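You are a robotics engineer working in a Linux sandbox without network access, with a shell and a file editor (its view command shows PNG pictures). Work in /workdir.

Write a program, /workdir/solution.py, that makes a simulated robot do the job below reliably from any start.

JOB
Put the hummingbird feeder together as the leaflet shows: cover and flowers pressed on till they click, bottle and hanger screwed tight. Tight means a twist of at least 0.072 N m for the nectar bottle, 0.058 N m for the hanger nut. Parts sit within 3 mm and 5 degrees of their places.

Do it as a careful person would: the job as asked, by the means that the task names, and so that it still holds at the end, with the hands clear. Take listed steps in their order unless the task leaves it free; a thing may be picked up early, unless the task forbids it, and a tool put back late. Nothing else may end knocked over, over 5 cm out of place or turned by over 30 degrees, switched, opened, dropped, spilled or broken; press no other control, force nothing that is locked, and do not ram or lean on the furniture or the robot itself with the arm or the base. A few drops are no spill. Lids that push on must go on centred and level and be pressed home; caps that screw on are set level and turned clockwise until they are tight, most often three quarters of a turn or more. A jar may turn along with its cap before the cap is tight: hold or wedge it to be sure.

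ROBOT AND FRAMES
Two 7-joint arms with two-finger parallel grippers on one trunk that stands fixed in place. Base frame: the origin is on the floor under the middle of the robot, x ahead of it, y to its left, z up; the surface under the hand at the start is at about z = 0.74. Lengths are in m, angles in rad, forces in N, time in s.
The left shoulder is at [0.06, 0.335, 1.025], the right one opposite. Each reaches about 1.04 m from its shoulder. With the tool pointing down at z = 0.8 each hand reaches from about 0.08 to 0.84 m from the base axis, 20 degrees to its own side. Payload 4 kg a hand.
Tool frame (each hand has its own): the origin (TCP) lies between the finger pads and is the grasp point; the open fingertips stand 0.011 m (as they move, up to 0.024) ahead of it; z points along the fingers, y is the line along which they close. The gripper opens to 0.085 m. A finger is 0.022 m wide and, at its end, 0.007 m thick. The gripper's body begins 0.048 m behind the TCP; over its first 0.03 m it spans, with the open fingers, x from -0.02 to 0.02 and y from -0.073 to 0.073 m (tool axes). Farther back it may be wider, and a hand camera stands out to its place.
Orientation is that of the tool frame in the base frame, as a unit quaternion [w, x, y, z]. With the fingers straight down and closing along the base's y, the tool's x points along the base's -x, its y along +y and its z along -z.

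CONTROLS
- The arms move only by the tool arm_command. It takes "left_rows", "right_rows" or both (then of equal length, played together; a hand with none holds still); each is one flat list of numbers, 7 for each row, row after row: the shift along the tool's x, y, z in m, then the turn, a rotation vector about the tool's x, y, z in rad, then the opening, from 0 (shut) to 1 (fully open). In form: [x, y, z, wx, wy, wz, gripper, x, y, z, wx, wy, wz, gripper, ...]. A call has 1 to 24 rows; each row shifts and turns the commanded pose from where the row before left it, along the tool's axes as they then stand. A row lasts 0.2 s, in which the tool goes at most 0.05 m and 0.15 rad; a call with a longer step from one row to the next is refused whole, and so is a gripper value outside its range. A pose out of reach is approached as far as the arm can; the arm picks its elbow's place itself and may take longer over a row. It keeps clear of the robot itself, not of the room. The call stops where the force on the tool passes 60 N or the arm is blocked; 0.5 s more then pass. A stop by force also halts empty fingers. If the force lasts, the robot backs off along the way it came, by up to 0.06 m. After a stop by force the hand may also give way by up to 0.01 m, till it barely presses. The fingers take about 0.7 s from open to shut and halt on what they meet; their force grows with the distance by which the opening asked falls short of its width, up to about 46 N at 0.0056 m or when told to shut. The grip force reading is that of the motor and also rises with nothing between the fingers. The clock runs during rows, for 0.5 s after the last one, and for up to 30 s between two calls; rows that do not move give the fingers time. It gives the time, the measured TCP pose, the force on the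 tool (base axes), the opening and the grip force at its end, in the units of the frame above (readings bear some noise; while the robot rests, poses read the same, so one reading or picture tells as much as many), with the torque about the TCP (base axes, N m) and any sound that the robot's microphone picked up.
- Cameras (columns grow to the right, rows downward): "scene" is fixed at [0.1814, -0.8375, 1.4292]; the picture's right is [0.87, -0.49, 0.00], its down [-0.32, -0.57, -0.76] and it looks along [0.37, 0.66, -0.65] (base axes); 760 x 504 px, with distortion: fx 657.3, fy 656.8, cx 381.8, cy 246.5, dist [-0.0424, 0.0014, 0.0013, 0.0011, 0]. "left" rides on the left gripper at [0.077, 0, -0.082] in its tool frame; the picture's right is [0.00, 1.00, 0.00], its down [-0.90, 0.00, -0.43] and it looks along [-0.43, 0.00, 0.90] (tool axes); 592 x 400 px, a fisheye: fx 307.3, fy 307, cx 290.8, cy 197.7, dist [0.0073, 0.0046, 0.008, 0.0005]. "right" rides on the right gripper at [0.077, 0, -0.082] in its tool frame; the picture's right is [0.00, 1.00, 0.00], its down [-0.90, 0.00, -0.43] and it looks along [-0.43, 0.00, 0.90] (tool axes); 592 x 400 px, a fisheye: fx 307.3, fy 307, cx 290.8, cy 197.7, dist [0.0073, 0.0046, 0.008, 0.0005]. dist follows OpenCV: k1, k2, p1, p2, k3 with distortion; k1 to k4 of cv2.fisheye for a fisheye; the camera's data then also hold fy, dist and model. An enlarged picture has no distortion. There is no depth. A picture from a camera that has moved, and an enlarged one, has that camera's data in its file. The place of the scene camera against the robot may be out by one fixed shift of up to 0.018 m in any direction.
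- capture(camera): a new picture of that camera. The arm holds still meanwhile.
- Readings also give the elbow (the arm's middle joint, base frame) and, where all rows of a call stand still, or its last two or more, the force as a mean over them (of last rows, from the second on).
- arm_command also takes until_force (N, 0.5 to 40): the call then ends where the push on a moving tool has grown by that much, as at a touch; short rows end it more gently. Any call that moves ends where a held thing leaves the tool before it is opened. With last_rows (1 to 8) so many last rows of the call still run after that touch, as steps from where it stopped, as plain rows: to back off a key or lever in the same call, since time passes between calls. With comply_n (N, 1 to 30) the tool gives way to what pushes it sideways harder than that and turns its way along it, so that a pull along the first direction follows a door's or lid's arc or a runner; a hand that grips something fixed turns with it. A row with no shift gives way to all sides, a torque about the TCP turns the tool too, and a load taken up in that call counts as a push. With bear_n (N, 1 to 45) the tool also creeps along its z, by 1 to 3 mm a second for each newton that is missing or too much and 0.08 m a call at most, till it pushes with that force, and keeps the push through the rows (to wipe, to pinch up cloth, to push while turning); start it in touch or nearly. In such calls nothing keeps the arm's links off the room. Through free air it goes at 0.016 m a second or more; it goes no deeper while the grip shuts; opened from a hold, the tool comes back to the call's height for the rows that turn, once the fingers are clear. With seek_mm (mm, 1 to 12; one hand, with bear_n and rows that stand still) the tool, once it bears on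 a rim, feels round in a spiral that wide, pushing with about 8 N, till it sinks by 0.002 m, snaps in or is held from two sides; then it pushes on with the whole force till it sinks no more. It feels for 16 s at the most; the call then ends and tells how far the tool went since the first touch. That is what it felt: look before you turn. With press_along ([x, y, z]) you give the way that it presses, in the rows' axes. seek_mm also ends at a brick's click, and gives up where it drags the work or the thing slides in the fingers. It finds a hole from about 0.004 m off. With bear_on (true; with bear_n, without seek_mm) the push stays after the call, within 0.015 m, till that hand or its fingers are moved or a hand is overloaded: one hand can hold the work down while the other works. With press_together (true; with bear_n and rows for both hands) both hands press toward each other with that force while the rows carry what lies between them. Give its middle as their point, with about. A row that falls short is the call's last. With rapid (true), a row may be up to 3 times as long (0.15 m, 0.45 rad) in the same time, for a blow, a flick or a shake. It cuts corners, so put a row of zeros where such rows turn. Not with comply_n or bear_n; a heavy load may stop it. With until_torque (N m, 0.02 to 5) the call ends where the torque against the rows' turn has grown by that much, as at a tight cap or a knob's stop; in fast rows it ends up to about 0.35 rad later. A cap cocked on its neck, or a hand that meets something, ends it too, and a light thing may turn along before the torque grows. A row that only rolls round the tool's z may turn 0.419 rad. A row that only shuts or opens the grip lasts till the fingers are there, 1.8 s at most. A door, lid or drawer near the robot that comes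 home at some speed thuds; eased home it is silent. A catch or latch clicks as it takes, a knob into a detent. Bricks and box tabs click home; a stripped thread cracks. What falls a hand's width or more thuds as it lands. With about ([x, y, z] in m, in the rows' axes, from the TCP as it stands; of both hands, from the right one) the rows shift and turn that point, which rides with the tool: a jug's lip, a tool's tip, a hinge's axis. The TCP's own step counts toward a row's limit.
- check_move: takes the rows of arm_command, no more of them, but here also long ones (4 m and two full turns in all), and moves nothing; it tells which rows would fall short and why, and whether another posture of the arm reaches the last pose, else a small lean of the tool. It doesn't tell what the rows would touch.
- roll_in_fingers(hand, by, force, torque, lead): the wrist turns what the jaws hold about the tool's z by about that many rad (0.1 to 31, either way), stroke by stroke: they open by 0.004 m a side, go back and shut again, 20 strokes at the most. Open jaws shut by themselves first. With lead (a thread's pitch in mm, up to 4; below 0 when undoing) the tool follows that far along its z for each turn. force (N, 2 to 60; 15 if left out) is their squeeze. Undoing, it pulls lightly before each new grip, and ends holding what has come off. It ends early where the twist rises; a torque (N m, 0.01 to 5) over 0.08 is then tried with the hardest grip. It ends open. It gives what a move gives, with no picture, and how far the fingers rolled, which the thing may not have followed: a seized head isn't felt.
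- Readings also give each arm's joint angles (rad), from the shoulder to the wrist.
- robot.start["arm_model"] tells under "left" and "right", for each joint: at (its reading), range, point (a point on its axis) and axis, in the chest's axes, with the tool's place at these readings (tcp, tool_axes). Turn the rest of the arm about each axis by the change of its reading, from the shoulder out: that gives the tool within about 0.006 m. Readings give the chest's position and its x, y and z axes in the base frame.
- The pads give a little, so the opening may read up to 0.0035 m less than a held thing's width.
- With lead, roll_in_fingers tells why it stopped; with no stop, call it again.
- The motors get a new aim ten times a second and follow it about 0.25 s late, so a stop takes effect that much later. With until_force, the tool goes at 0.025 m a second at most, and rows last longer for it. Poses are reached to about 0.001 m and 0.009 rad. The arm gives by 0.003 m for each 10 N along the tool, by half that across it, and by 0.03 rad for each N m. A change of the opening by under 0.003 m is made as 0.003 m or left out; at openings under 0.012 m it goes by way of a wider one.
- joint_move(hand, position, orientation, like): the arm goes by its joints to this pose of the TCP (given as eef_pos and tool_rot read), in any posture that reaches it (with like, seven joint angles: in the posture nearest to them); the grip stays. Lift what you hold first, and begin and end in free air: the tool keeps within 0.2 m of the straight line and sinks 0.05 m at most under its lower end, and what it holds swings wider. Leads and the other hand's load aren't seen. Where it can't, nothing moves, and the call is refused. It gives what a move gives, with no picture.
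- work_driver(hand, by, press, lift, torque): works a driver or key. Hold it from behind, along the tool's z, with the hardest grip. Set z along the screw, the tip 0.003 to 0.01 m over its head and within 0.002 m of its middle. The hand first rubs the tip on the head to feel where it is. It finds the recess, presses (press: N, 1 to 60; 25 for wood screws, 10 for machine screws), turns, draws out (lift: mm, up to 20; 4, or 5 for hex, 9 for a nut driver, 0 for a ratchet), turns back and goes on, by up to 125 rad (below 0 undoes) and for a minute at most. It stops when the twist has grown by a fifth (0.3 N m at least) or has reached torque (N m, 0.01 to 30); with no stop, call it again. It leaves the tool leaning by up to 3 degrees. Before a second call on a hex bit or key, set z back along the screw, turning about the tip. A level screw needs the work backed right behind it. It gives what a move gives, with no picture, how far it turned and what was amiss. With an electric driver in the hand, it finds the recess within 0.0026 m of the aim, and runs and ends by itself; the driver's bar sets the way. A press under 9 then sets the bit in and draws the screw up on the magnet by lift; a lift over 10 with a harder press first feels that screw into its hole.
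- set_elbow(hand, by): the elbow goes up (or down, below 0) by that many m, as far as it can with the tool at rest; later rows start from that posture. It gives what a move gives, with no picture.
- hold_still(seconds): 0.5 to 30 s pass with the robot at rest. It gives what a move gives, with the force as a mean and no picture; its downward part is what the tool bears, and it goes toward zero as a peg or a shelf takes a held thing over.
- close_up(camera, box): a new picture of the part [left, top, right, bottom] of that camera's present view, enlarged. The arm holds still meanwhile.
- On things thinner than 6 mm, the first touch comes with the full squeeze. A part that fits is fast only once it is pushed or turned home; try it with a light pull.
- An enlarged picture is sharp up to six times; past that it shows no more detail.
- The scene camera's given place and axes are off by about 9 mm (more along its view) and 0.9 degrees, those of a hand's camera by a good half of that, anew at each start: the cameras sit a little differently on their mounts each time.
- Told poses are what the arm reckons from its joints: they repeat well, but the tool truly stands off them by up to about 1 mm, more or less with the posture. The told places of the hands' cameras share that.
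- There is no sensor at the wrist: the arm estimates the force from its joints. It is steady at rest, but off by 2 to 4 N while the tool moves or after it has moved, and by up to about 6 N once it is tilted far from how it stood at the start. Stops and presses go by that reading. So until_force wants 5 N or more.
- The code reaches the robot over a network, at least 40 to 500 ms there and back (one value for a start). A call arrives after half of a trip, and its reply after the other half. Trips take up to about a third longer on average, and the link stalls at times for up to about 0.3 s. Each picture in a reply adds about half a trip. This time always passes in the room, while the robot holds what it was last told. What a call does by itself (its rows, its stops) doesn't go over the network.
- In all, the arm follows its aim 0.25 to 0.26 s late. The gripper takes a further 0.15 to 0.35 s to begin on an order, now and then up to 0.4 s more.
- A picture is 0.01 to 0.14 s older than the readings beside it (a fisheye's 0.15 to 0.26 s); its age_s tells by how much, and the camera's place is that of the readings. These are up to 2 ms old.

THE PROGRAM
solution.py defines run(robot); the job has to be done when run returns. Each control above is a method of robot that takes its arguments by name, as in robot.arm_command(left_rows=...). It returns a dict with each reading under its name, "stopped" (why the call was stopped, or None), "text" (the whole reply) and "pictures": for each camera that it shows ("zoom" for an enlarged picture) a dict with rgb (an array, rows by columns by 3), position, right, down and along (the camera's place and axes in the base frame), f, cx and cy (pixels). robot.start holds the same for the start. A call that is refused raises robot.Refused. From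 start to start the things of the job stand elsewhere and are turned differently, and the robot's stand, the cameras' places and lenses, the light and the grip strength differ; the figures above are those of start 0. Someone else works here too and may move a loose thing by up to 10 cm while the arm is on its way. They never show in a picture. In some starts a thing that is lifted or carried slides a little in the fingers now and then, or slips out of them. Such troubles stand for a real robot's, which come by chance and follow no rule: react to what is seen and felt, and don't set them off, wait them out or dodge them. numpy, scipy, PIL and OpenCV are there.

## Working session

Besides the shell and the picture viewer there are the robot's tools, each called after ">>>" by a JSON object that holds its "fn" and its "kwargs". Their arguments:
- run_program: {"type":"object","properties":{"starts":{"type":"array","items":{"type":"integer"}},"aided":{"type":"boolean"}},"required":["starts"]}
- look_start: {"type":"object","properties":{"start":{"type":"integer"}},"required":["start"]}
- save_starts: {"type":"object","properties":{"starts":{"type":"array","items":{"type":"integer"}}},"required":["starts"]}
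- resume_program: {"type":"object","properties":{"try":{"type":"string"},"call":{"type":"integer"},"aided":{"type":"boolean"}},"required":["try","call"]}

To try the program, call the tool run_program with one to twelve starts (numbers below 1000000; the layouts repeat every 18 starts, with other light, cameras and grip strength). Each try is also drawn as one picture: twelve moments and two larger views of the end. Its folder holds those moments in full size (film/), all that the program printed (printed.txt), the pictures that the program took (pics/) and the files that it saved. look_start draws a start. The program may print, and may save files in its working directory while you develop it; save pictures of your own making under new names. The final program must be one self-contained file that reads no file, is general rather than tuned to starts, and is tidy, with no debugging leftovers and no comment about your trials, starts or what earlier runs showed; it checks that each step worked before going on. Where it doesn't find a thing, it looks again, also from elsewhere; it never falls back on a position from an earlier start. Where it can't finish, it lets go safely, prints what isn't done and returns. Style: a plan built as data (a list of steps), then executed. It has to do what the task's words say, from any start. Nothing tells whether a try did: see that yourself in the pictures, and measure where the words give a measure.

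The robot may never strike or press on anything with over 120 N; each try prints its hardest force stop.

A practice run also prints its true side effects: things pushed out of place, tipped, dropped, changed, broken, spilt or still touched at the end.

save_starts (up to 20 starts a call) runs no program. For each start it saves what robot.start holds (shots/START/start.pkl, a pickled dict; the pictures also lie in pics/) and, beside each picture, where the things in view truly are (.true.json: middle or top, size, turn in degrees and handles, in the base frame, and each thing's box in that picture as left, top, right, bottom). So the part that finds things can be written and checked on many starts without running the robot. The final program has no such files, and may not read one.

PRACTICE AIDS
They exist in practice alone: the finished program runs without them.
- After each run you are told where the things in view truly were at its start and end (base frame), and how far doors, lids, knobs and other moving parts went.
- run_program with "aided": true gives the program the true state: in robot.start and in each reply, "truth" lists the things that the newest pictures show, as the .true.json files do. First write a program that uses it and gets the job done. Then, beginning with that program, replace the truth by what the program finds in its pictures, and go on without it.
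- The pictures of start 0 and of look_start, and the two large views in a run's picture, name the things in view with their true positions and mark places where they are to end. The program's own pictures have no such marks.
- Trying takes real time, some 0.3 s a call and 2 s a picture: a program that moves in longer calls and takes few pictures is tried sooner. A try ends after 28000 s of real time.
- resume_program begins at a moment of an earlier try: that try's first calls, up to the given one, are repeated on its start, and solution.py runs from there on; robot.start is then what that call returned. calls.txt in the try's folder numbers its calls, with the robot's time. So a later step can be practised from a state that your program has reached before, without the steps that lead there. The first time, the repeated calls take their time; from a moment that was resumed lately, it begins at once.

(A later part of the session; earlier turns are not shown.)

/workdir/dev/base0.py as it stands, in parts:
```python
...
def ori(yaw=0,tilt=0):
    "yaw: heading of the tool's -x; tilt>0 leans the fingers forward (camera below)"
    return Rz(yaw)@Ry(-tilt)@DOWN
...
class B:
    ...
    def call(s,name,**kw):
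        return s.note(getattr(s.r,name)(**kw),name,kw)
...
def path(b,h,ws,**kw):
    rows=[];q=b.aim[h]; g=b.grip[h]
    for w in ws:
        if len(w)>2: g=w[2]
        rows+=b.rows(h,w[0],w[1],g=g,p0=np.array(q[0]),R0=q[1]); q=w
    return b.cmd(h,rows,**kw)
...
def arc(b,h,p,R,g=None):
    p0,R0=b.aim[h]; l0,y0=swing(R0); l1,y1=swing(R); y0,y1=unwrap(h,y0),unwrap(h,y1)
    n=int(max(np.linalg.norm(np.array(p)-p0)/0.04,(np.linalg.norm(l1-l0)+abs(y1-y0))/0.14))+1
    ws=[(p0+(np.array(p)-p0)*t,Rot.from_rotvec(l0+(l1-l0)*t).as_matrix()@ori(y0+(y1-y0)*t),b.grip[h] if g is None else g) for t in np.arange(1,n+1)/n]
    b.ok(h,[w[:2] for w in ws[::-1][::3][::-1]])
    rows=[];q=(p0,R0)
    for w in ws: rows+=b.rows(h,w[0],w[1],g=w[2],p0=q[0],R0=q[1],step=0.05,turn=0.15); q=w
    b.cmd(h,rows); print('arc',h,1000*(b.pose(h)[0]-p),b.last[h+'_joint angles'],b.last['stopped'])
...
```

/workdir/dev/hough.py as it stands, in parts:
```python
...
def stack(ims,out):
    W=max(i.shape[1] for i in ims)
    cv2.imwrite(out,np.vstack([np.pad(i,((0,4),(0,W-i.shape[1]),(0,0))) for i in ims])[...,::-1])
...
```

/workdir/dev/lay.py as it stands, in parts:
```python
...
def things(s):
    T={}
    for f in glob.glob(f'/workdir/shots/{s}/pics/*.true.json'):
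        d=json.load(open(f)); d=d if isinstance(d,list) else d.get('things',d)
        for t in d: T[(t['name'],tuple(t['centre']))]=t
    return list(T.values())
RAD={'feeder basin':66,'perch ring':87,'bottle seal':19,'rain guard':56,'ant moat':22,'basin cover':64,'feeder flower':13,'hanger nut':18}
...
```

View /tmp/m.png

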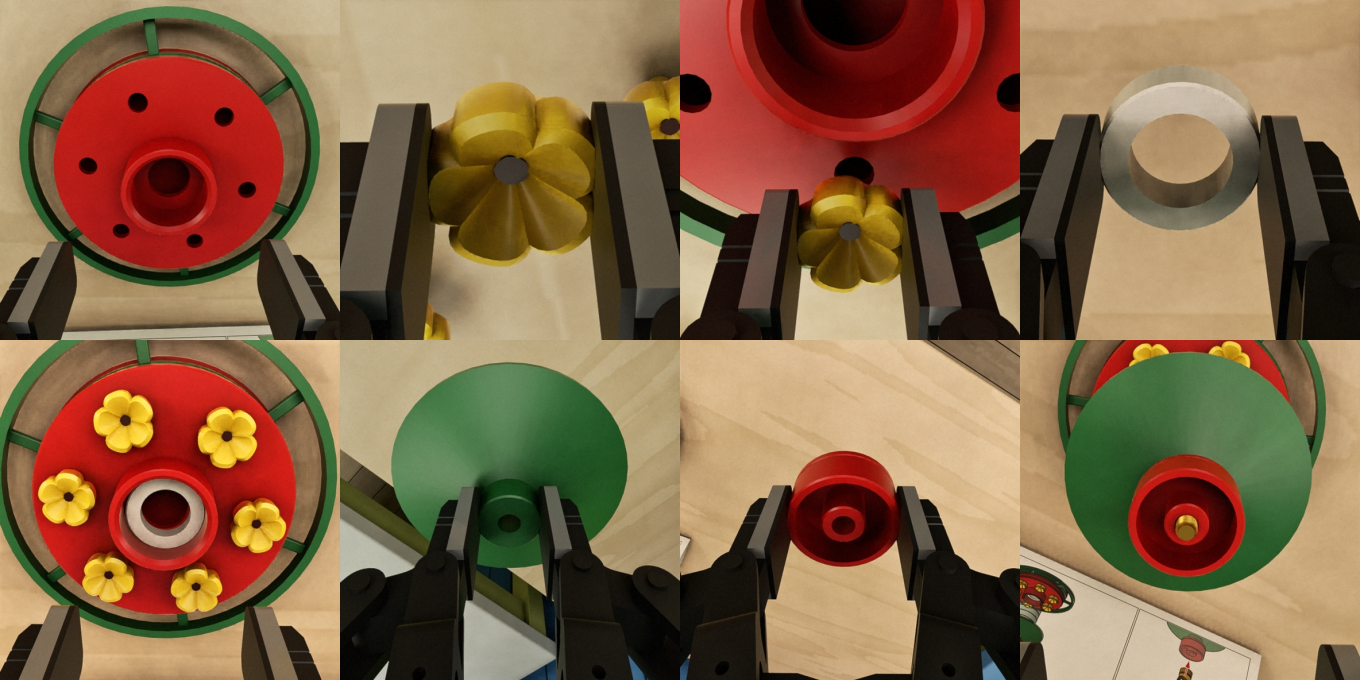

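```bash
cd /workdir; cat dev/h3.py | head -60; python3 - <<'E'
import pickle,numpy as np
np.set_printoptions(precision=4,suppress=True)
s=pickle.load(open('shots/3/start.pkl','rb'))
print([k for k in s]); 
for j in s['arm_model']['left']['joints'] if 'joints' in s['arm_model']['left'] else s['arm_model']['left'].items(): print(j)
from scipy.spatial.transform import Rotation as Rot
for i in range(0,18,3):
    s=pickle.load(open(f'shots/{i}/start.pkl','rb'))
    for h in('left','right'):
        q=s[h+'_tool_rot']; R=Rot.from_quat([*q[1:],q[0]]).as_matrix(); p=s['pictures'][h]
        A=np.array([p['right'],p['down'],p['along']]).T; c,sn=np.cos(np.radians(25.5)),np.sin(np.radians(25.5))
        Rt=A@np.array([[0,-c,-sn],[1,0,0],[0,-sn,c]]).T
        print(i,h,s[h+'_eef_pos'],Rt.T@(np.array(p['position'])-s[h+'_eef_pos']),Rot.from_matrix(R.T@Rt).as_rotvec(),s['chest position'])
print({k:v for k,v in p.items() if k!='rgb'})
E
```

```text
import sys; sys.path.insert(0,'dev')
from hough import *
I=np.eye(3); ex,ey,ez=I
def Rz(a): return turn([0,0,a])
# cover holes
c=np.array([0.5904,-0.2719,0.7402])
def flower(d,n=60):
    r0,dr,zt,zh,zs,rs,rb=d
    G=lathe([(0,0),(rb,0),(rs,zs-4),(rs,zs),(r0-0.3,zh),(r0,zt-1),(r0-1.5,zt),(0,zt)],n,step=4)
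    a=np.arange(n+1)*2*np.pi/n; big=np.linalg.norm(G[:,0,:2],axis=1)>0.008
    G[big,:,:2]*=(1-dr*(1-np.abs(np.cos(2.5*a)))**1.3)[None,:,None]
    return [G]
best=None
for y0 in np.radians([0,18,36,54]):
    x,r=fit(lambda x:[(V[i],ml,flower(x[3:]),np.array([x[0],x[1],0.74]),Rz(x[2]),'yellow') for i in (13,14)],[0.420,-0.0207,y0,12.7,0.2,22.5,12,9,4.5,3.5],[0.002,0.002,0.5,1,0.1,0.5,2,2,1,1],(20,10,5,3,3))
    print(x,r)
    if best is None or sum(q[2] for q in r)<best[0]: best=(sum(q[2] for q in r),x)
x=best[1]
ims=[draw(V[i],ml,flower(x[3:]),np.array([x[0],x[1],0.74]),Rz(x[2]),0)[120:500,120:500] for i in (13,14)]
def nut(d):
    rb,hb,zc,Rr,rt=d
    a=np.arange(13)*np.pi/6; b=np.arange(13)*np.pi/6
    rr=Rr+rt*np.cos(b)[:,None]
    T=np.stack([rr*np.cos(a),-rt*np.sin(b)[:,None]+0*a,zc+rr*np.sin(a)],-1)/1000
    return [lathe([(0,0),(rb-0.7,0),(rb,0.7),(rb,hb-0.7),(rb-0.7,hb),(0,hb)],48,4),T]
def nutR(x): return Rz(x[3])@turn([x[4],0,0])@Rz(x[5])
x,r=fit(lambda x:[(V[i],ml,nut(x[6:]),x[:3],nutR(x),'yellow') for i in (15,16,17)],[0.526,0.381,0.7535,np.radians(-44),np.radians(108),0,10.8,13,25,11,2.4],[0.003]*3+[0.1]*3+[1,2,2,1,0.5],(40,20,20,10,5,3,3))
print(x,np.degrees(x[3:6]),r, 'centre', x[:3]+nutR(x)@[0,0,0.0195])
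ims+=[draw(V[i],ml,nut(x[6:]),x[:3],nutR(x),0)[::3,::3].repeat(2,0).repeat(2,1)[:380,:380] for i in (17,)]
def bottle(d): return [lathe([(0,0),(d[0],0),(d[0],14),(d[1],32),(d[1],d[2]),(d[3],d[2]),(d[3],d[4]),(d[5],d[6]),(d[7],d[6]),(d[7],d[8]),(d[9],d[8]),(d[9],162),(d[9]-1,164),(0,164)])]
def bR(x): return Rz(x[3])@turn([0,x[4],0])
x,r=fit(lambda x:[(V[i],ml,bottle(x[5:]),x[:3],bR(x),'bottle') for i in (18,19,20,21)],[0.3095,0.3678,0.7675,np.radians(-14),np.radians(89),18,27,100,29,110,25,114,12,121,3.8],[0.003]*3+[0.05]*2+[1]*10,(20,10,5,3,3))
print(x,np.degrees(x[3:5]),r)
top=rect(V[22],c+[0,0,0.0102],ex,ey,-57,57,-57,57,5)
stack([np.hstack(ims),np.hstack([top,draw(V[20],ml,bottle(x[5:]),x[:3],bR(x),0)[:570]])],'/tmp/m.png')
for i in (22,23,24):
    t=rect(V[i],c+[0,0,0.0102],ex,ey,-60,60,-60,60,10)
    v=V[i]; xs=np.arange(-60,60,0.1); G=c+[0,0,0.0102]+np.stack([*np.meshgrid(xs,xs),0*np.add.outer(xs,xs)],-1)/1000
    im=v.sample(v.project(G))[...,0]; m=(im<0.78*cv2.medianBlur(im.astype(np.uint8),201)).astype(np.uint8)
    n,l,st,ce=cv2.connectedComponentsWithStats(m)
    print([(round(np.hypot(*(q/10-60)),1),round(np.degrees(np.arctan2(*(q/10-60)[::-1]))%60,1),round(np.sqrt(s[4]/np.pi)/10,1)) for s,q in zip(st,ce) if 4000<s[4]<12000 and np.hypot(*(q/10-60))>35])
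['stopped', 'text', 'time_s', 'left_eef_pos', 'left_tool_rot', 'left_contact_force', 'left_wrist_torque', 'left_gripper_width', 'left_finger_force', 'left_joint angles', 'left_elbow', 'right_eef_pos', 'right_tool_rot', 'right_contact_force', 'right_wrist_torque', 'right_gripper_width', 'right_finger_force', 'right_joint angles', 'right_elbow', 'chest position', 'chest axes', 'pictures', 'arm_model']
('at', [-0.53041, 0.48084, -1.04388, 1.57429, 0.42551, 1.33326, 2.57576])
('range', [[-3.05433, 3.05433], [-2.19911, 2.19911], [-3.05433, 3.05433], [0.03491, 2.53073], [-3.05433, 3.05433], [-2.04204, 2.04204], [-3.05433, 3.05433]])
('point', [[0.06, 0.33, -0.1284], [0.0573, 0.3346, 0.0], [0.138, 0.3894, 0.1865], [0.2194, 0.4334, 0.3756], [0.3878, 0.3196, 0.329], [0.4746, 0.2643, 0.304], [0.4746, 0.2643, 0.1366]])
('axis', [[0.0, 0.0, -1.0], [-0.5059, 0.8626, 0.0], [0.399, 0.234, 0.8866], [0.4066, 0.8215, -0.3998], [0.8205, -0.5208, -0.2357], [0.5362, 0.8441, 0.0014], [0.0004, 0.0014, -1.0]])
('slides', [False, False, False, False, False, False, False])
('tcp', [0.4746, 0.2645, -0.0055])
('tool_axes', [[-1.0, 0.0001, -0.0004], [0.0001, 1.0, 0.0014], [0.0004, 0.0014, -1.0]])
0 left [0.4429, 0.1222, 1.0644] [ 0.0769  0.0004 -0.0809] [-0.0008  0.0021 -0.0003] [-0.0001, -0.0, 1.0246]
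0 right [0.4751, -0.266, 1.0467] [ 0.0773  0.0006 -0.0814] [-0.0003  0.002   0.0004] [-0.0001, -0.0, 1.0246]
3 left [0.4745, 0.2648, 1.0192] [ 0.077  -0.0001 -0.0813] [ 0.0016  0.     -0.0006] [-0.0, -0.0002, 1.0248]
3 right [0.5074, -0.1944, 1.0235] [ 0.0774  0.0004 -0.0815] [0.0008 0.0007 0.001 ] [-0.0, -0.0002, 1.0248]
6 left [0.4376, 0.1416, 1.0691] [ 0.0767 -0.0001 -0.0813] [ 0.0004 -0.0001 -0.0004] [0.0001, -0.0001, 1.0249]
6 right [0.4997, -0.3019, 1.0091] [ 0.0762 -0.0001 -0.0816] [-0.      0.001  -0.0004] [0.0001, -0.0001, 1.0249]
9 left [0.4583, 0.0372, 0.9811] [ 0.0771  0.0001 -0.0807] [-0.002   0.0023  0.0006] [0.0001, 0.0, 1.0248]
9 right [0.5614, -0.4307, 1.005] [ 0.0767 -0.0004 -0.0811] [-0.001   0.0025 -0.0016] [0.0001, 0.0, 1.0248]
12 left [0.5434, 0.0127, 1.0759] [ 0.0769  0.0003 -0.0809] [-0.0021  0.0014  0.0011] [0.0001, 0.0001, 1.0246]
12 right [0.463, -0.5451, 1.0801] [ 0.0767  0.0008 -0.0813] [-0.0005  0.0008  0.0017] [0.0001, 0.0001, 1.0246]
15 left [0.5039, 0.3715, 1.0143] [ 0.0765 -0.0005 -0.0811] [ 0.0011 -0.      0.0008] [-0.0, 0.0001, 1.0248]
15 right [0.4512, -0.0884, 1.0796] [ 0.0775 -0.0012 -0.0811] [0.0016 0.0002 0.0007] [-0.0, 0.0001, 1.0248]
{'position': array([ 0.3737, -0.0894,  1.1607]), 'right': array([ 0.0007,  1.    , -0.0016]), 'down': array([ 0.9027, -0.    ,  0.4303]), 'along': array([ 0.4303, -0.0017, -0.9027]), 'f': 307.3, 'cx': 290.8, 'cy': 197.7, 'fy': 307.0, 'dist': array([0.0073, 0.0046, 0.008 , 0.0005]), 'model': 'fisheye', 'age_s': 0.23}
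```

```bash
cd /workdir; cat dev/base0.py > solution.py; cat >> solution.py <<'E'
def run(robot):
    b=B(robot); D=np.radians; out=[]
    for h,s in (('left',1),('right',-1)):
        arc(b,h,[0.46,s*0.30,1.05],ori(s*D(5)),1)
    for h,s in (('left',1),('right',-1)):
        for p,R in (([0.46,s*0.30,1.05],ori(s*D(5))),([0.66,s*0.27,1.06],ori(s*D(5),D(18))),([0.42,s*0.40,1.03],ori(s*D(90)))):
            arc(b,h,p,R,1); r=b.call('capture',camera=h); out.append((h,r['pictures'][h],r['truth'],b.last))
    r=b.call('capture',camera='scene'); out.append(('scene',r['pictures']['scene'],r['truth'],b.last))
    pickle.dump(out,open('survey.pkl','wb'))
E
```

```text
(no output)
```

>>> {"fn": "run_program", "kwargs": {"starts": [1,3,5,6,8,10], "aided": true}}

```text
start 1: the program ran to its end; ended at 15 s after 23 calls; force stops 0; side effects: none; picture: runs/017_start1/film.png
truly, at the start (base frame, m): feeder basin middle [0.662, -0.068, 0.754], turned -105.0 degrees; perch ring middle [0.653, 0.132, 0.747], turned 87.0 degrees; bottle seal middle [0.428, -0.251, 0.744], turned -72.0 degrees; rain guard middle [0.562, -0.494, 0.757], turned -126.0 degrees; ant moat middle [0.523, 0.129, 0.75], turned -9.0 degrees; basin cover middle [0.773, -0.244, 0.756], turned -99.0 degrees; feeder flower middle [0.475, -0.095, 0.751], turned -127.0 degrees; feeder flower middle [0.657, -0.376, 0.751], turned 100.0 degrees; feeder flower middle [0.453, -0.361, 0.751], turned -45.0 degrees; feeder flower middle [0.801, -0.378, 0.751], turned -94.0 degrees; feeder flower middle [0.529, -0.022, 0.751], turned 105.0 degrees; feeder flower middle [0.473, -0.033, 0.751], turned 18.0 degrees; nectar bottle middle [0.894, 0.178, 0.769], turned 12.0 degrees; hanger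 nut middle [0.606, 0.259, 0.748], turned -94.0 degrees; flower holder middle [0.535, -0.295, 0.749], turned -90.0 degrees
truly, at the end (base frame, m): feeder basin middle [0.662, -0.068, 0.754], turned -105.0 degrees; perch ring middle [0.653, 0.132, 0.747], turned 87.0 degrees; bottle seal middle [0.428, -0.251, 0.744], turned -72.0 degrees; rain guard middle [0.562, -0.494, 0.757], turned -126.0 degrees; ant moat middle [0.523, 0.129, 0.75], turned -9.0 degrees; basin cover middle [0.773, -0.244, 0.756], turned -99.0 degrees; feeder flower middle [0.475, -0.095, 0.751], turned -127.0 degrees; feeder flower middle [0.657, -0.376, 0.751], turned 100.0 degrees; feeder flower middle [0.453, -0.361, 0.751], turned -45.0 degrees; feeder flower middle [0.801, -0.378, 0.751], turned -94.0 degrees; feeder flower middle [0.529, -0.022, 0.751], turned 105.0 degrees; feeder flower middle [0.473, -0.033, 0.751], turned 18.0 degrees; nectar bottle middle [0.894, 0.178, 0.769], turned 12.0 degrees; hanger nut middle [0.606, 0.259, 0.748], turned -94.0 degrees; flower holder middle [0.535, -0.295, 0.749], turned -90.0 degrees
arc left [-0.2  0.7  0.4] [-0.215, 0.251, -0.363, 1.574, 0.086, 1.332, 2.899] None
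arc right [-0.5 -0.3  0.2] [0.904, 0.36, 1.162, 1.609, -0.33, 1.395, -2.936] None
arc left [-0.2  0.3  0. ] [-0.211, 0.251, -0.363, 1.574, 0.089, 1.332, 2.894] None
arc left [ 0.  -0.9 -0.5] [-0.058, 0.515, -0.335, 1.206, 0.276, 1.152, 2.766] None
arc left [-0.7  0.  -0.1] [-0.25, 0.162, -0.059, 1.735, 0.005, 1.241, 1.756] None
arc right [-0.2 -0.3  0.1] [0.901, 0.361, 1.161, 1.607, -0.332, 1.396, -2.934] None
arc right [ 0.4 -1.  -0.2] [0.672, 0.627, 1.04, 1.237, -0.592, 1.25, -2.939] None
    right hand would fall short: row 4, 5 (row 4: joint 6, 7 at its end (1 is at the shoulder); short by 0.019 m and 0.122 rad; another posture of the arm reaches the last pose)
arc right [72.2 38.7  8.1] [0.681, 1.143, 2.187, 1.635, -1.129, 2.051, -3.058] None

start 3: the program ran to its end; ended at 16 s after 23 calls; force stops 0; side effects: none; picture: runs/017_start3/film.png
truly, at the start (base frame, m): feeder basin middle [0.556, 0.079, 0.754], turned -86.0 degrees; perch ring middle [0.587, 0.306, 0.747], turned 166.0 degrees; bottle seal middle [0.627, 0.581, 0.744], turned -96.0 degrees; rain guard middle [0.564, -0.371, 0.757], turned 58.0 degrees; ant moat middle [0.837, 0.424, 0.75], turned -163.0 degrees; basin cover middle [0.628, -0.132, 0.756], turned -83.0 degrees; feeder flower middle [0.653, -0.255, 0.751], turned -119.0 degrees; feeder flower middle [0.505, -0.035, 0.751], turned -72.0 degrees; feeder flower middle [0.359, -0.143, 0.751], turned -169.0 degrees; feeder flower middle [0.449, 0.034, 0.751], turned -172.0 degrees; feeder flower middle [0.726, 0.098, 0.751], turned -134.0 degrees; feeder flower middle [0.752, -0.083, 0.751], turned 83.0 degrees; nectar bottle middle [0.547, 0.494, 0.769], turned -162.0 degrees; hanger nut middle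 [0.405, 0.359, 0.748], turned 32.0 degrees; flower holder middle [0.485, -0.145, 0.749], turned -90.0 degrees
truly, at the end (base frame, m): feeder basin middle [0.556, 0.079, 0.754], turned -86.0 degrees; perch ring middle [0.587, 0.306, 0.747], turned 166.0 degrees; bottle seal middle [0.627, 0.581, 0.744], turned -96.0 degrees; rain guard middle [0.564, -0.371, 0.757], turned 58.0 degrees; ant moat middle [0.837, 0.424, 0.75], turned -163.0 degrees; basin cover middle [0.628, -0.132, 0.756], turned -83.0 degrees; feeder flower middle [0.653, -0.255, 0.751], turned -119.0 degrees; feeder flower middle [0.505, -0.035, 0.751], turned -72.0 degrees; feeder flower middle [0.359, -0.143, 0.751], turned -169.0 degrees; feeder flower middle [0.449, 0.034, 0.751], turned -172.0 degrees; feeder flower middle [0.726, 0.098, 0.751], turned -134.0 degrees; feeder flower middle [0.752, -0.083, 0.751], turned 83.0 degrees; nectar bottle middle [0.547, 0.494, 0.769], turned -162.0 degrees; hanger nut middle [0.405, 0.359, 0.748], turned 32.0 degrees; flower holder middle [0.485, -0.145, 0.749], turned -90.0 degrees
arc left [ 0.  -0.3  0.4] [-0.661, 0.401, -1.063, 1.56, 0.358, 1.386, 2.62] None
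arc right [-0.6 -0.3  0. ] [-0.627, 0.374, -0.986, 1.562, 0.314, 1.374, 2.662] None
arc left [ 0.  -0.4  0.4] [-0.658, 0.403, -1.063, 1.559, 0.36, 1.389, 2.618] None
arc left [-0.1  0.8  0.6] [-0.325, 0.634, -0.897, 1.196, 0.66, 1.26, 2.534] None
arc left [ 0.2 -0.9 -0.2] [-0.733, 0.222, -0.661, 1.714, 0.143, 1.255, 1.607] None
arc right [-0.4  0.  -0.1] [-0.621, 0.377, -0.984, 1.559, 0.318, 1.379, 2.658] None
arc right [0.2 0.  0.4] [-0.297, 0.618, -0.834, 1.19, 0.616, 1.248, 2.557] None
arc right [-0.5  0.  -0.5] [-0.681, 0.206, -0.59, 1.721, 0.122, 1.248, 1.634] None

start 5: the program ran to its end; ended at 17 s after 23 calls; force stops 0; side effects: none; picture: runs/017_start5/film.png
truly, at the start (base frame, m): feeder basin middle [0.422, -0.031, 0.754], turned 88.0 degrees; perch ring middle [0.451, 0.191, 0.747], turned -7.0 degrees; bottle seal middle [0.573, 0.054, 0.744], turned 148.0 degrees; rain guard middle [0.594, -0.34, 0.757], turned 118.0 degrees; ant moat middle [0.367, 0.36, 0.75], turned -140.0 degrees; basin cover middle [0.584, -0.171, 0.756], turned -81.0 degrees; feeder flower middle [0.311, 0.094, 0.751], turned 4.0 degrees; feeder flower middle [0.573, -0.047, 0.751], turned 5.0 degrees; feeder flower middle [0.385, -0.31, 0.751], turned -86.0 degrees; feeder flower middle [0.649, -0.032, 0.751], turned -10.0 degrees; feeder flower middle [0.334, -0.357, 0.751], turned -66.0 degrees; feeder flower middle [0.701, -0.035, 0.751], turned -90.0 degrees; nectar bottle middle [0.643, 0.264, 0.769], turned -140.0 degrees; hanger nut middle [0.76, 0.321, 0.748], turned -93.0 degrees; flower holder middle [0.435, -0.195, 0.749], turned -90.0 degrees; leaflet middle [0.855, -0.026, 0.873], turned -85.0 degrees
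truly, at the end (base frame, m): feeder basin middle [0.422, -0.031, 0.754], turned 88.0 degrees; perch ring middle [0.451, 0.191, 0.747], turned -7.0 degrees; bottle seal middle [0.573, 0.054, 0.744], turned 148.0 degrees; rain guard middle [0.594, -0.34, 0.757], turned 118.0 degrees; ant moat middle [0.367, 0.36, 0.75], turned -140.0 degrees; basin cover middle [0.584, -0.171, 0.756], turned -81.0 degrees; feeder flower middle [0.311, 0.094, 0.751], turned 4.0 degrees; feeder flower middle [0.573, -0.047, 0.751], turned 5.0 degrees; feeder flower middle [0.385, -0.31, 0.751], turned -86.0 degrees; feeder flower middle [0.649, -0.032, 0.751], turned -10.0 degrees; feeder flower middle [0.334, -0.357, 0.751], turned -66.0 degrees; feeder flower middle [0.701, -0.035, 0.751], turned -90.0 degrees; nectar bottle middle [0.643, 0.264, 0.769], turned -140.0 degrees; hanger nut middle [0.76, 0.321, 0.748], turned -93.0 degrees; flower holder middle [0.435, -0.195, 0.749], turned -90.0 degrees
arc left [ 0.  -0.7  0.3] [-0.681, 0.417, -1.103, 1.56, 0.377, 1.393, 2.604] None
arc right [-0.8 -0.6 -0.1] [-0.7, 0.426, -1.133, 1.566, 0.393, 1.395, 2.587] None
arc left [ 0.2 -0.6  0. ] [-0.675, 0.419, -1.101, 1.559, 0.38, 1.396, 2.601] None
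arc left [ 1.  -0.9 -0.2] [-0.328, 0.648, -0.923, 1.185, 0.681, 1.276, 2.524] None
arc left [ 0.1 -0.2  0.2] [-0.785, 0.232, -0.724, 1.71, 0.157, 1.26, 1.599] None
arc right [-0.4 -0.2 -0.6] [-0.693, 0.429, -1.129, 1.562, 0.394, 1.398, 2.583] None
arc right [ 0.   0.  -0.7] [-0.337, 0.656, -0.944, 1.183, 0.695, 1.288, 2.512] None
arc right [-0.7 -0.3  0. ] [-0.803, 0.234, -0.75, 1.716, 0.169, 1.257, 1.581] None

start 6: the program ran to its end; ended at 24 s after 23 calls; force stops 0; side effects: none; picture: runs/017_start6/film.png
truly, at the start (base frame, m): feeder basin middle [0.549, 0.013, 0.754], turned 31.0 degrees; perch ring middle [0.697, 0.312, 0.747], turned -47.0 degrees; bottle seal middle [0.532, 0.397, 0.744], turned 116.0 degrees; rain guard middle [0.73, -0.385, 0.757], turned -102.0 degrees; ant moat middle [0.508, 0.206, 0.75], turned 157.0 degrees; basin cover middle [0.732, -0.123, 0.756], turned -90.0 degrees; feeder flower middle [0.508, -0.339, 0.751], turned 91.0 degrees; feeder flower middle [0.776, -0.227, 0.751], turned -88.0 degrees; feeder flower middle [0.439, -0.21, 0.751], turned 168.0 degrees; feeder flower middle [0.748, -0.014, 0.751], turned -10.0 degrees; feeder flower middle [0.613, -0.334, 0.751], turned -179.0 degrees; feeder flower middle [0.688, 0.035, 0.751], turned 78.0 degrees; nectar bottle middle [0.804, 0.376, 0.769], turned 29.0 degrees; hanger nut middle [0.501, 0.303, 0.748], turned 109.0 degrees; flower holder middle [0.535, -0.195, 0.749], turned -90.0 degrees
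truly, at the end (base frame, m): feeder basin middle [0.549, 0.013, 0.754], turned 31.0 degrees; perch ring middle [0.697, 0.312, 0.747], turned -47.0 degrees; bottle seal middle [0.532, 0.397, 0.744], turned 116.0 degrees; rain guard middle [0.73, -0.385, 0.757], turned -102.0 degrees; ant moat middle [0.508, 0.206, 0.75], turned 157.0 degrees; basin cover middle [0.732, -0.123, 0.756], turned -90.0 degrees; feeder flower middle [0.508, -0.339, 0.751], turned 91.0 degrees; feeder flower middle [0.776, -0.227, 0.751], turned -88.0 degrees; feeder flower middle [0.439, -0.21, 0.751], turned 168.0 degrees; feeder flower middle [0.748, -0.014, 0.751], turned -10.0 degrees; feeder flower middle [0.613, -0.334, 0.751], turned -179.0 degrees; feeder flower middle [0.688, 0.035, 0.751], turned 78.0 degrees; nectar bottle middle [0.804, 0.376, 0.769], turned 29.0 degrees; hanger nut middle [0.501, 0.303, 0.748], turned 109.0 degrees; flower holder middle [0.535, -0.195, 0.749], turned -90.0 degrees
arc left [-0.1  0.  -0.1] [-0.269, 0.26, -0.438, 1.573, 0.108, 1.333, 2.873] None
arc right [-0.4 -0.6  0.1] [-0.672, 0.412, -1.086, 1.559, 0.37, 1.396, 2.608] None
arc left [-0.3  0.2 -0.1] [-0.265, 0.26, -0.438, 1.573, 0.112, 1.333, 2.871] None
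arc left [-0.2  0.2  0. ] [-0.094, 0.524, -0.4, 1.204, 0.316, 1.161, 2.742] None
arc left [ 0.2 -0.1  0. ] [-0.302, 0.171, -0.126, 1.726, 0.023, 1.248, 1.738] None
arc right [-0.3  0.1  0.2] [-0.668, 0.414, -1.084, 1.555, 0.37, 1.398, 2.606] None
arc right [0.4 0.  0. ] [-0.325, 0.644, -0.911, 1.183, 0.672, 1.276, 2.527] None
arc right [ 0.   0.6 -0.1] [-0.754, 0.222, -0.682, 1.716, 0.145, 1.253, 1.609] None

start 8: the program ran to its end; ended at 18 s after 23 calls; force stops 0; side effects: none; picture: runs/017_start8/film.png
truly, at the start (base frame, m): feeder basin middle [0.665, -0.059, 0.754], turned 176.0 degrees; perch ring middle [0.725, 0.181, 0.747], turned -175.0 degrees; bottle seal middle [0.511, 0.169, 0.744], turned -36.0 degrees; rain guard middle [0.767, -0.438, 0.757], turned -55.0 degrees; ant moat middle [0.428, 0.067, 0.75], turned -49.0 degrees; basin cover middle [0.706, -0.225, 0.756], turned -88.0 degrees; feeder flower middle [0.541, -0.361, 0.751], turned 43.0 degrees; feeder flower middle [0.761, -0.328, 0.751], turned 27.0 degrees; feeder flower middle [0.627, -0.447, 0.751], turned -117.0 degrees; feeder flower middle [0.511, 0.041, 0.751], turned -166.0 degrees; feeder flower middle [0.682, -0.323, 0.751], turned -114.0 degrees; feeder flower middle [0.497, -0.016, 0.751], turned 87.0 degrees; nectar bottle middle [0.736, 0.36, 0.769], turned -12.0 degrees; hanger nut middle [0.516, 0.344, 0.748], turned 124.0 degrees; flower holder middle [0.535, -0.245, 0.749], turned -90.0 degrees
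truly, at the end (base frame, m): feeder basin middle [0.665, -0.059, 0.754], turned 176.0 degrees; perch ring middle [0.725, 0.181, 0.747], turned -175.0 degrees; bottle seal middle [0.511, 0.169, 0.744], turned -36.0 degrees; rain guard middle [0.767, -0.438, 0.757], turned -55.0 degrees; ant moat middle [0.428, 0.067, 0.75], turned -49.0 degrees; basin cover middle [0.706, -0.225, 0.756], turned -88.0 degrees; feeder flower middle [0.541, -0.361, 0.751], turned 43.0 degrees; feeder flower middle [0.761, -0.328, 0.751], turned 27.0 degrees; feeder flower middle [0.627, -0.447, 0.751], turned -117.0 degrees; feeder flower middle [0.511, 0.041, 0.751], turned -166.0 degrees; feeder flower middle [0.682, -0.323, 0.751], turned -114.0 degrees; feeder flower middle [0.497, -0.016, 0.751], turned 87.0 degrees; nectar bottle middle [0.736, 0.36, 0.769], turned -12.0 degrees; hanger nut middle [0.516, 0.344, 0.748], turned 124.0 degrees; flower holder middle [0.535, -0.245, 0.749], turned -90.0 degrees
arc left [ 0.1 -0.2  0.2] [-0.279, 0.262, -0.454, 1.571, 0.113, 1.335, 2.868] None
arc right [-0.7  0.1  0. ] [-0.757, 0.524, -1.316, 1.559, 0.508, 1.454, 2.47] None
arc left [ 0.1 -0.2  0.2] [-0.278, 0.262, -0.454, 1.569, 0.113, 1.335, 2.866] None
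arc left [ 0.7 -0.8  0.1] [-0.098, 0.529, -0.414, 1.197, 0.326, 1.168, 2.733] None
arc left [-0.4 -0.1 -0.1] [-0.314, 0.168, -0.138, 1.731, 0.023, 1.243, 1.738] None
arc right [-0.3  0.1 -0.2] [-0.752, 0.525, -1.314, 1.555, 0.51, 1.457, 2.47] None
arc right [-0.1  0.2 -0.3] [-0.386, 0.709, -1.094, 1.185, 0.81, 1.337, 2.454] None
arc right [-0.6 -0.3 -0.2] [-0.967, 0.293, -0.988, 1.71, 0.253, 1.274, 1.494] None

start 10: the program ran to its end; ended at 17 s after 23 calls; force stops 0; side effects: none; picture: runs/017_start10/film.png
truly, at the start (base frame, m): feeder basin middle [0.609, 0.031, 0.754], turned -120.0 degrees; perch ring middle [0.638, 0.26, 0.747], turned -175.0 degrees; bottle seal middle [0.44, 0.19, 0.744], turned 176.0 degrees; rain guard middle [0.699, -0.326, 0.757], turned -121.0 degrees; ant moat middle [0.717, 0.407, 0.75], turned -36.0 degrees; basin cover middle [0.633, -0.158, 0.756], turned -99.0 degrees; feeder flower middle [0.44, 0.193, 0.751], turned -12.0 degrees; feeder flower middle [0.414, -0.073, 0.751], turned 42.0 degrees; feeder flower middle [0.754, -0.107, 0.751], turned 112.0 degrees; feeder flower middle [0.739, -0.009, 0.751], turned 43.0 degrees; feeder flower middle [0.541, -0.317, 0.751], turned -78.0 degrees; feeder flower middle [0.452, 0.061, 0.751], turned 0.0 degrees; nectar bottle middle [0.502, 0.466, 0.769], turned -51.0 degrees; hanger nut middle [0.493, 0.247, 0.748], turned 16.0 degrees; flower holder middle [0.485, -0.195, 0.749], turned -90.0 degrees
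truly, at the end (base frame, m): feeder basin middle [0.609, 0.031, 0.754], turned -120.0 degrees; perch ring middle [0.638, 0.26, 0.747], turned -175.0 degrees; bottle seal middle [0.44, 0.19, 0.744], turned 176.0 degrees; rain guard middle [0.699, -0.326, 0.757], turned -121.0 degrees; ant moat middle [0.717, 0.407, 0.75], turned -36.0 degrees; basin cover middle [0.633, -0.158, 0.756], turned -99.0 degrees; feeder flower middle [0.44, 0.193, 0.751], turned -12.0 degrees; feeder flower middle [0.414, -0.073, 0.751], turned 42.0 degrees; feeder flower middle [0.754, -0.107, 0.751], turned 112.0 degrees; feeder flower middle [0.739, -0.009, 0.751], turned 43.0 degrees; feeder flower middle [0.541, -0.317, 0.751], turned -78.0 degrees; feeder flower middle [0.452, 0.061, 0.751], turned 0.0 degrees; nectar bottle middle [0.502, 0.466, 0.769], turned -51.0 degrees; hanger nut middle [0.493, 0.247, 0.748], turned 16.0 degrees; flower holder middle [0.485, -0.195, 0.749], turned -90.0 degrees
arc left [-0.9  0.7 -0.2] [-0.665, 0.401, -1.065, 1.564, 0.358, 1.386, 2.621] None
arc right [-0.4 -0.3 -0.5] [-0.607, 0.367, -0.953, 1.562, 0.302, 1.37, 2.677] None
arc left [-0.2  0.2 -0.3] [-0.66, 0.403, -1.063, 1.56, 0.36, 1.389, 2.62] None
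arc left [ 0.3 -0.2 -0.2] [-0.321, 0.637, -0.895, 1.189, 0.658, 1.265, 2.532] None
arc left [-0.1  0.1  0.1] [-0.742, 0.216, -0.661, 1.717, 0.136, 1.25, 1.621] None
arc right [-0.3  0.3  0.1] [-0.606, 0.365, -0.955, 1.562, 0.302, 1.372, 2.677] None
arc right [ 0.7  0.3 -0.7] [-0.286, 0.616, -0.81, 1.185, 0.597, 1.246, 2.567] None
arc right [-0.6 -0.1  0.2] [-0.66, 0.206, -0.56, 1.716, 0.112, 1.253, 1.637] None
```

```bash
cd /workdir; python3 - <<'E'
import pickle,cv2,numpy as np
rows=[]
for s in (1,5,8):
    P=pickle.load(open(f'runs/017_start{s}/survey.pkl','rb'))
    rows.append(np.hstack([cv2.resize(P[i][1]['rgb'],(385,260),interpolation=cv2.INTER_AREA)[...,::-1] for i in (0,1,3,4)]))
cv2.imwrite('/tmp/m.png',np.vstack(rows))
E
```

```text
(no output)
```

View /tmp/m.png

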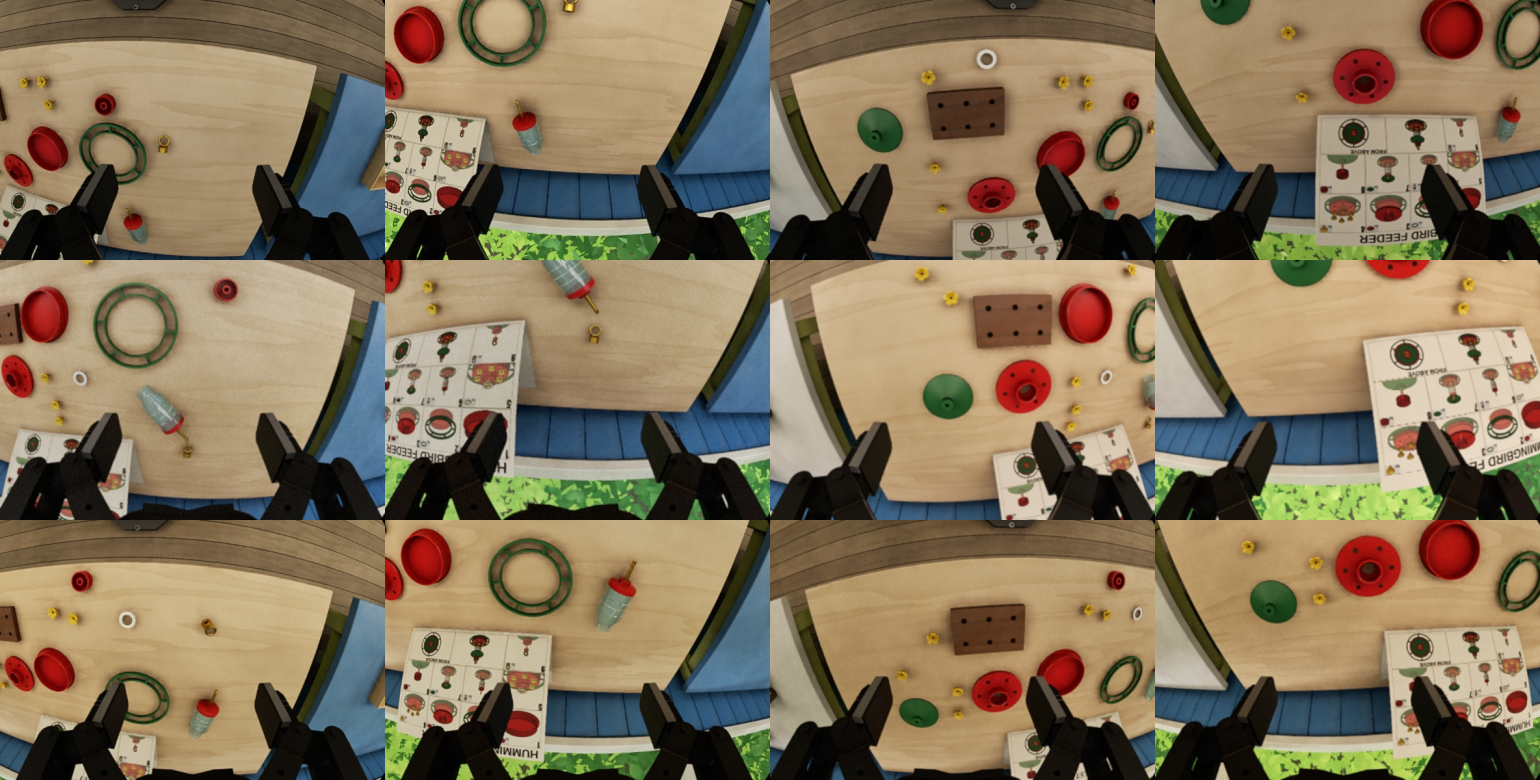

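```bash
cd /workdir; cat > /tmp/t.py <<'E'
import pickle,cv2,numpy as np,sys
sys.path.insert(0,'dev')
from lay import *
def proj(pic,P):
    A=np.array([pic['right'],pic['down'],pic['along']]).T; q=(P-pic['position'])@A
    r=np.hypot(q[...,0],q[...,1]); t=np.arctan2(r,q[...,2]); k=pic['dist']; td=t*(1+k[0]*t**2+k[1]*t**4+k[2]*t**6+k[3]*t**8)
    return q[...,:2]*(td/r)[...,None]*[pic['f'],pic['fy']]+[pic['cx'],pic['cy']]
X,Y=np.meshgrid(np.arange(1.12,0.18,-0.004),np.arange(0.8,-0.8,-0.004),indexing='ij'); G=np.stack([X,Y,0*X+0.74],-1)
rows=[]
for s in (1,3,5,6,8,10):
    P=pickle.load(open(f'runs/017_start{s}/survey.pkl','rb')); row=[]
    for i in (1,4):
        pic=P[i][1]; px=proj(pic,G).astype(np.float32); im=cv2.remap(cv2.GaussianBlur(pic['rgb'],(0,0),0.8),px[...,0],px[...,1],cv2.INTER_LINEAR)
        L=np.log(im.astype(float)+8); u=L[...,0]-L[...,1]; v=L[...,2]-L[...,1]
        k=(im.max(2)>60)&(X>0.3)&(X<0.8)&(abs(Y)<0.6); u-=np.median(u[k]); v-=np.median(v[k])
        row+=[im[...,::-1],cv2.applyColorMap(np.clip(128+(v-u)*400,0,255).astype(np.uint8),cv2.COLORMAP_JET)]
    rows.append(np.hstack(row))
cv2.imwrite('/tmp/m.png',cv2.resize(np.vstack(rows),None,fx=0.8,fy=0.8,interpolation=cv2.INTER_AREA))
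def obst(t):
    x,y,_=t['centre']; n=t['name']; a=np.radians(t['yaw'])
    if n in RAD: return [[x,y,RAD[n]/1000]]
    if n=='nectar bottle': return [[x+u*np.cos(a),y+u*np.sin(a),0.029 if u>-0.03 else 0.005] for u in np.linspace(-0.082,0.06,12)]
    sx,sy=t['size'][:2]
    return [[x+u*sx/2*np.cos(a)-v*sy/2*np.sin(a),y+u*sx/2*np.sin(a)+v*sy/2*np.cos(a),0] for u in np.linspace(-1,1,12) for v in np.linspace(-1,1,8)]
X,Y=np.meshgrid(np.arange(0.35,0.7,0.005),np.arange(-0.2,0.2,0.005))
for s in range(18):
    T=things(s); b=[t for t in T if t['name']=='feeder basin'][0]['centre']
    O=np.array([o for t in T if t['name']!='feeder basin' for o in obst(t)])
    c=(np.hypot(X[...,None]-O[:,0],Y[...,None]-O[:,1])-O[:,2]).min(-1); far=np.hypot(X-0.06,abs(Y)+0.335); mv=np.hypot(X-b[0],Y-b[1])
    out=[]
    for lim in (0.63,0.65,0.67):
        ok=(c>0.097)&(far<lim); i=np.argmin(np.where(ok,mv,9))
        out.append((round(X.flat[i],3),round(Y.flat[i],3),round(mv.flat[i],3)) if ok.any() else None)
    print(s,b[:2],str(out).replace('np.float64',''))
E
python3 /tmp/t.py
```

```text
0 [0.565, -0.093] [((0.56), (-0.045), (0.048)), ((0.56), (-0.08), (0.014)), ((0.565), (-0.095), (0.002))]
1 [0.662, -0.068] [((0.42), (0.065), (0.276)), ((0.42), (0.065), (0.276)), ((0.42), (0.065), (0.276))]
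2 [0.541, -0.005] [((0.54), (-0.005), (0.001)), ((0.54), (-0.005), (0.001)), ((0.54), (-0.005), (0.001))]
3 [0.556, 0.079] [((0.465), (0.145), (0.112)), ((0.555), (0.08), (0.001)), ((0.555), (0.08), (0.001))]
4 [0.544, -0.09] [((0.53), (-0.08), (0.017)), ((0.545), (-0.09), (0.001)), ((0.545), (-0.09), (0.001))]
5 [0.422, -0.031] [((0.42), (-0.02), (0.011)), ((0.42), (-0.02), (0.011)), ((0.42), (-0.02), (0.011))]
6 [0.549, 0.013] [((0.55), (0.015), (0.002)), ((0.55), (0.015), (0.002)), ((0.55), (0.015), (0.002))]
7 [0.567, -0.029] [((0.565), (-0.03), (0.002)), ((0.565), (-0.03), (0.002)), ((0.565), (-0.03), (0.002))]
8 [0.665, -0.059] [((0.42), (-0.095), (0.248)), ((0.61), (-0.01), (0.074)), ((0.625), (-0.025), (0.052))]
9 [0.605, -0.114] [None, ((0.56), (-0.08), (0.056)), ((0.58), (-0.085), (0.038))]
10 [0.609, 0.031] [((0.58), (0.02), (0.031)), ((0.6), (0.025), (0.011)), ((0.61), (0.03), (0.001))]
11 [0.52, 0.093] [((0.52), (0.095), (0.002)), ((0.52), (0.095), (0.002)), ((0.52), (0.095), (0.002))]
12 [0.54, -0.145] [((0.505), (-0.11), (0.049)), ((0.515), (-0.125), (0.032)), ((0.53), (-0.14), (0.011))]
13 [0.581, -0.017] [((0.58), (-0.015), (0.002)), ((0.58), (-0.015), (0.002)), ((0.58), (-0.015), (0.002))]
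14 [0.569, -0.101] [((0.415), (-0.14), (0.159)), ((0.555), (-0.085), (0.021)), ((0.565), (-0.1), (0.004))]
15 [0.533, 0.092] [((0.525), (0.09), (0.008)), ((0.535), (0.09), (0.003)), ((0.535), (0.09), (0.003))]
16 [0.515, -0.028] [((0.51), (-0.03), (0.005)), ((0.51), (-0.03), (0.005)), ((0.51), (-0.03), (0.005))]
17 [0.444, -0.076] [((0.445), (-0.08), (0.004)), ((0.445), (-0.08), (0.004)), ((0.445), (-0.08), (0.004))]
```

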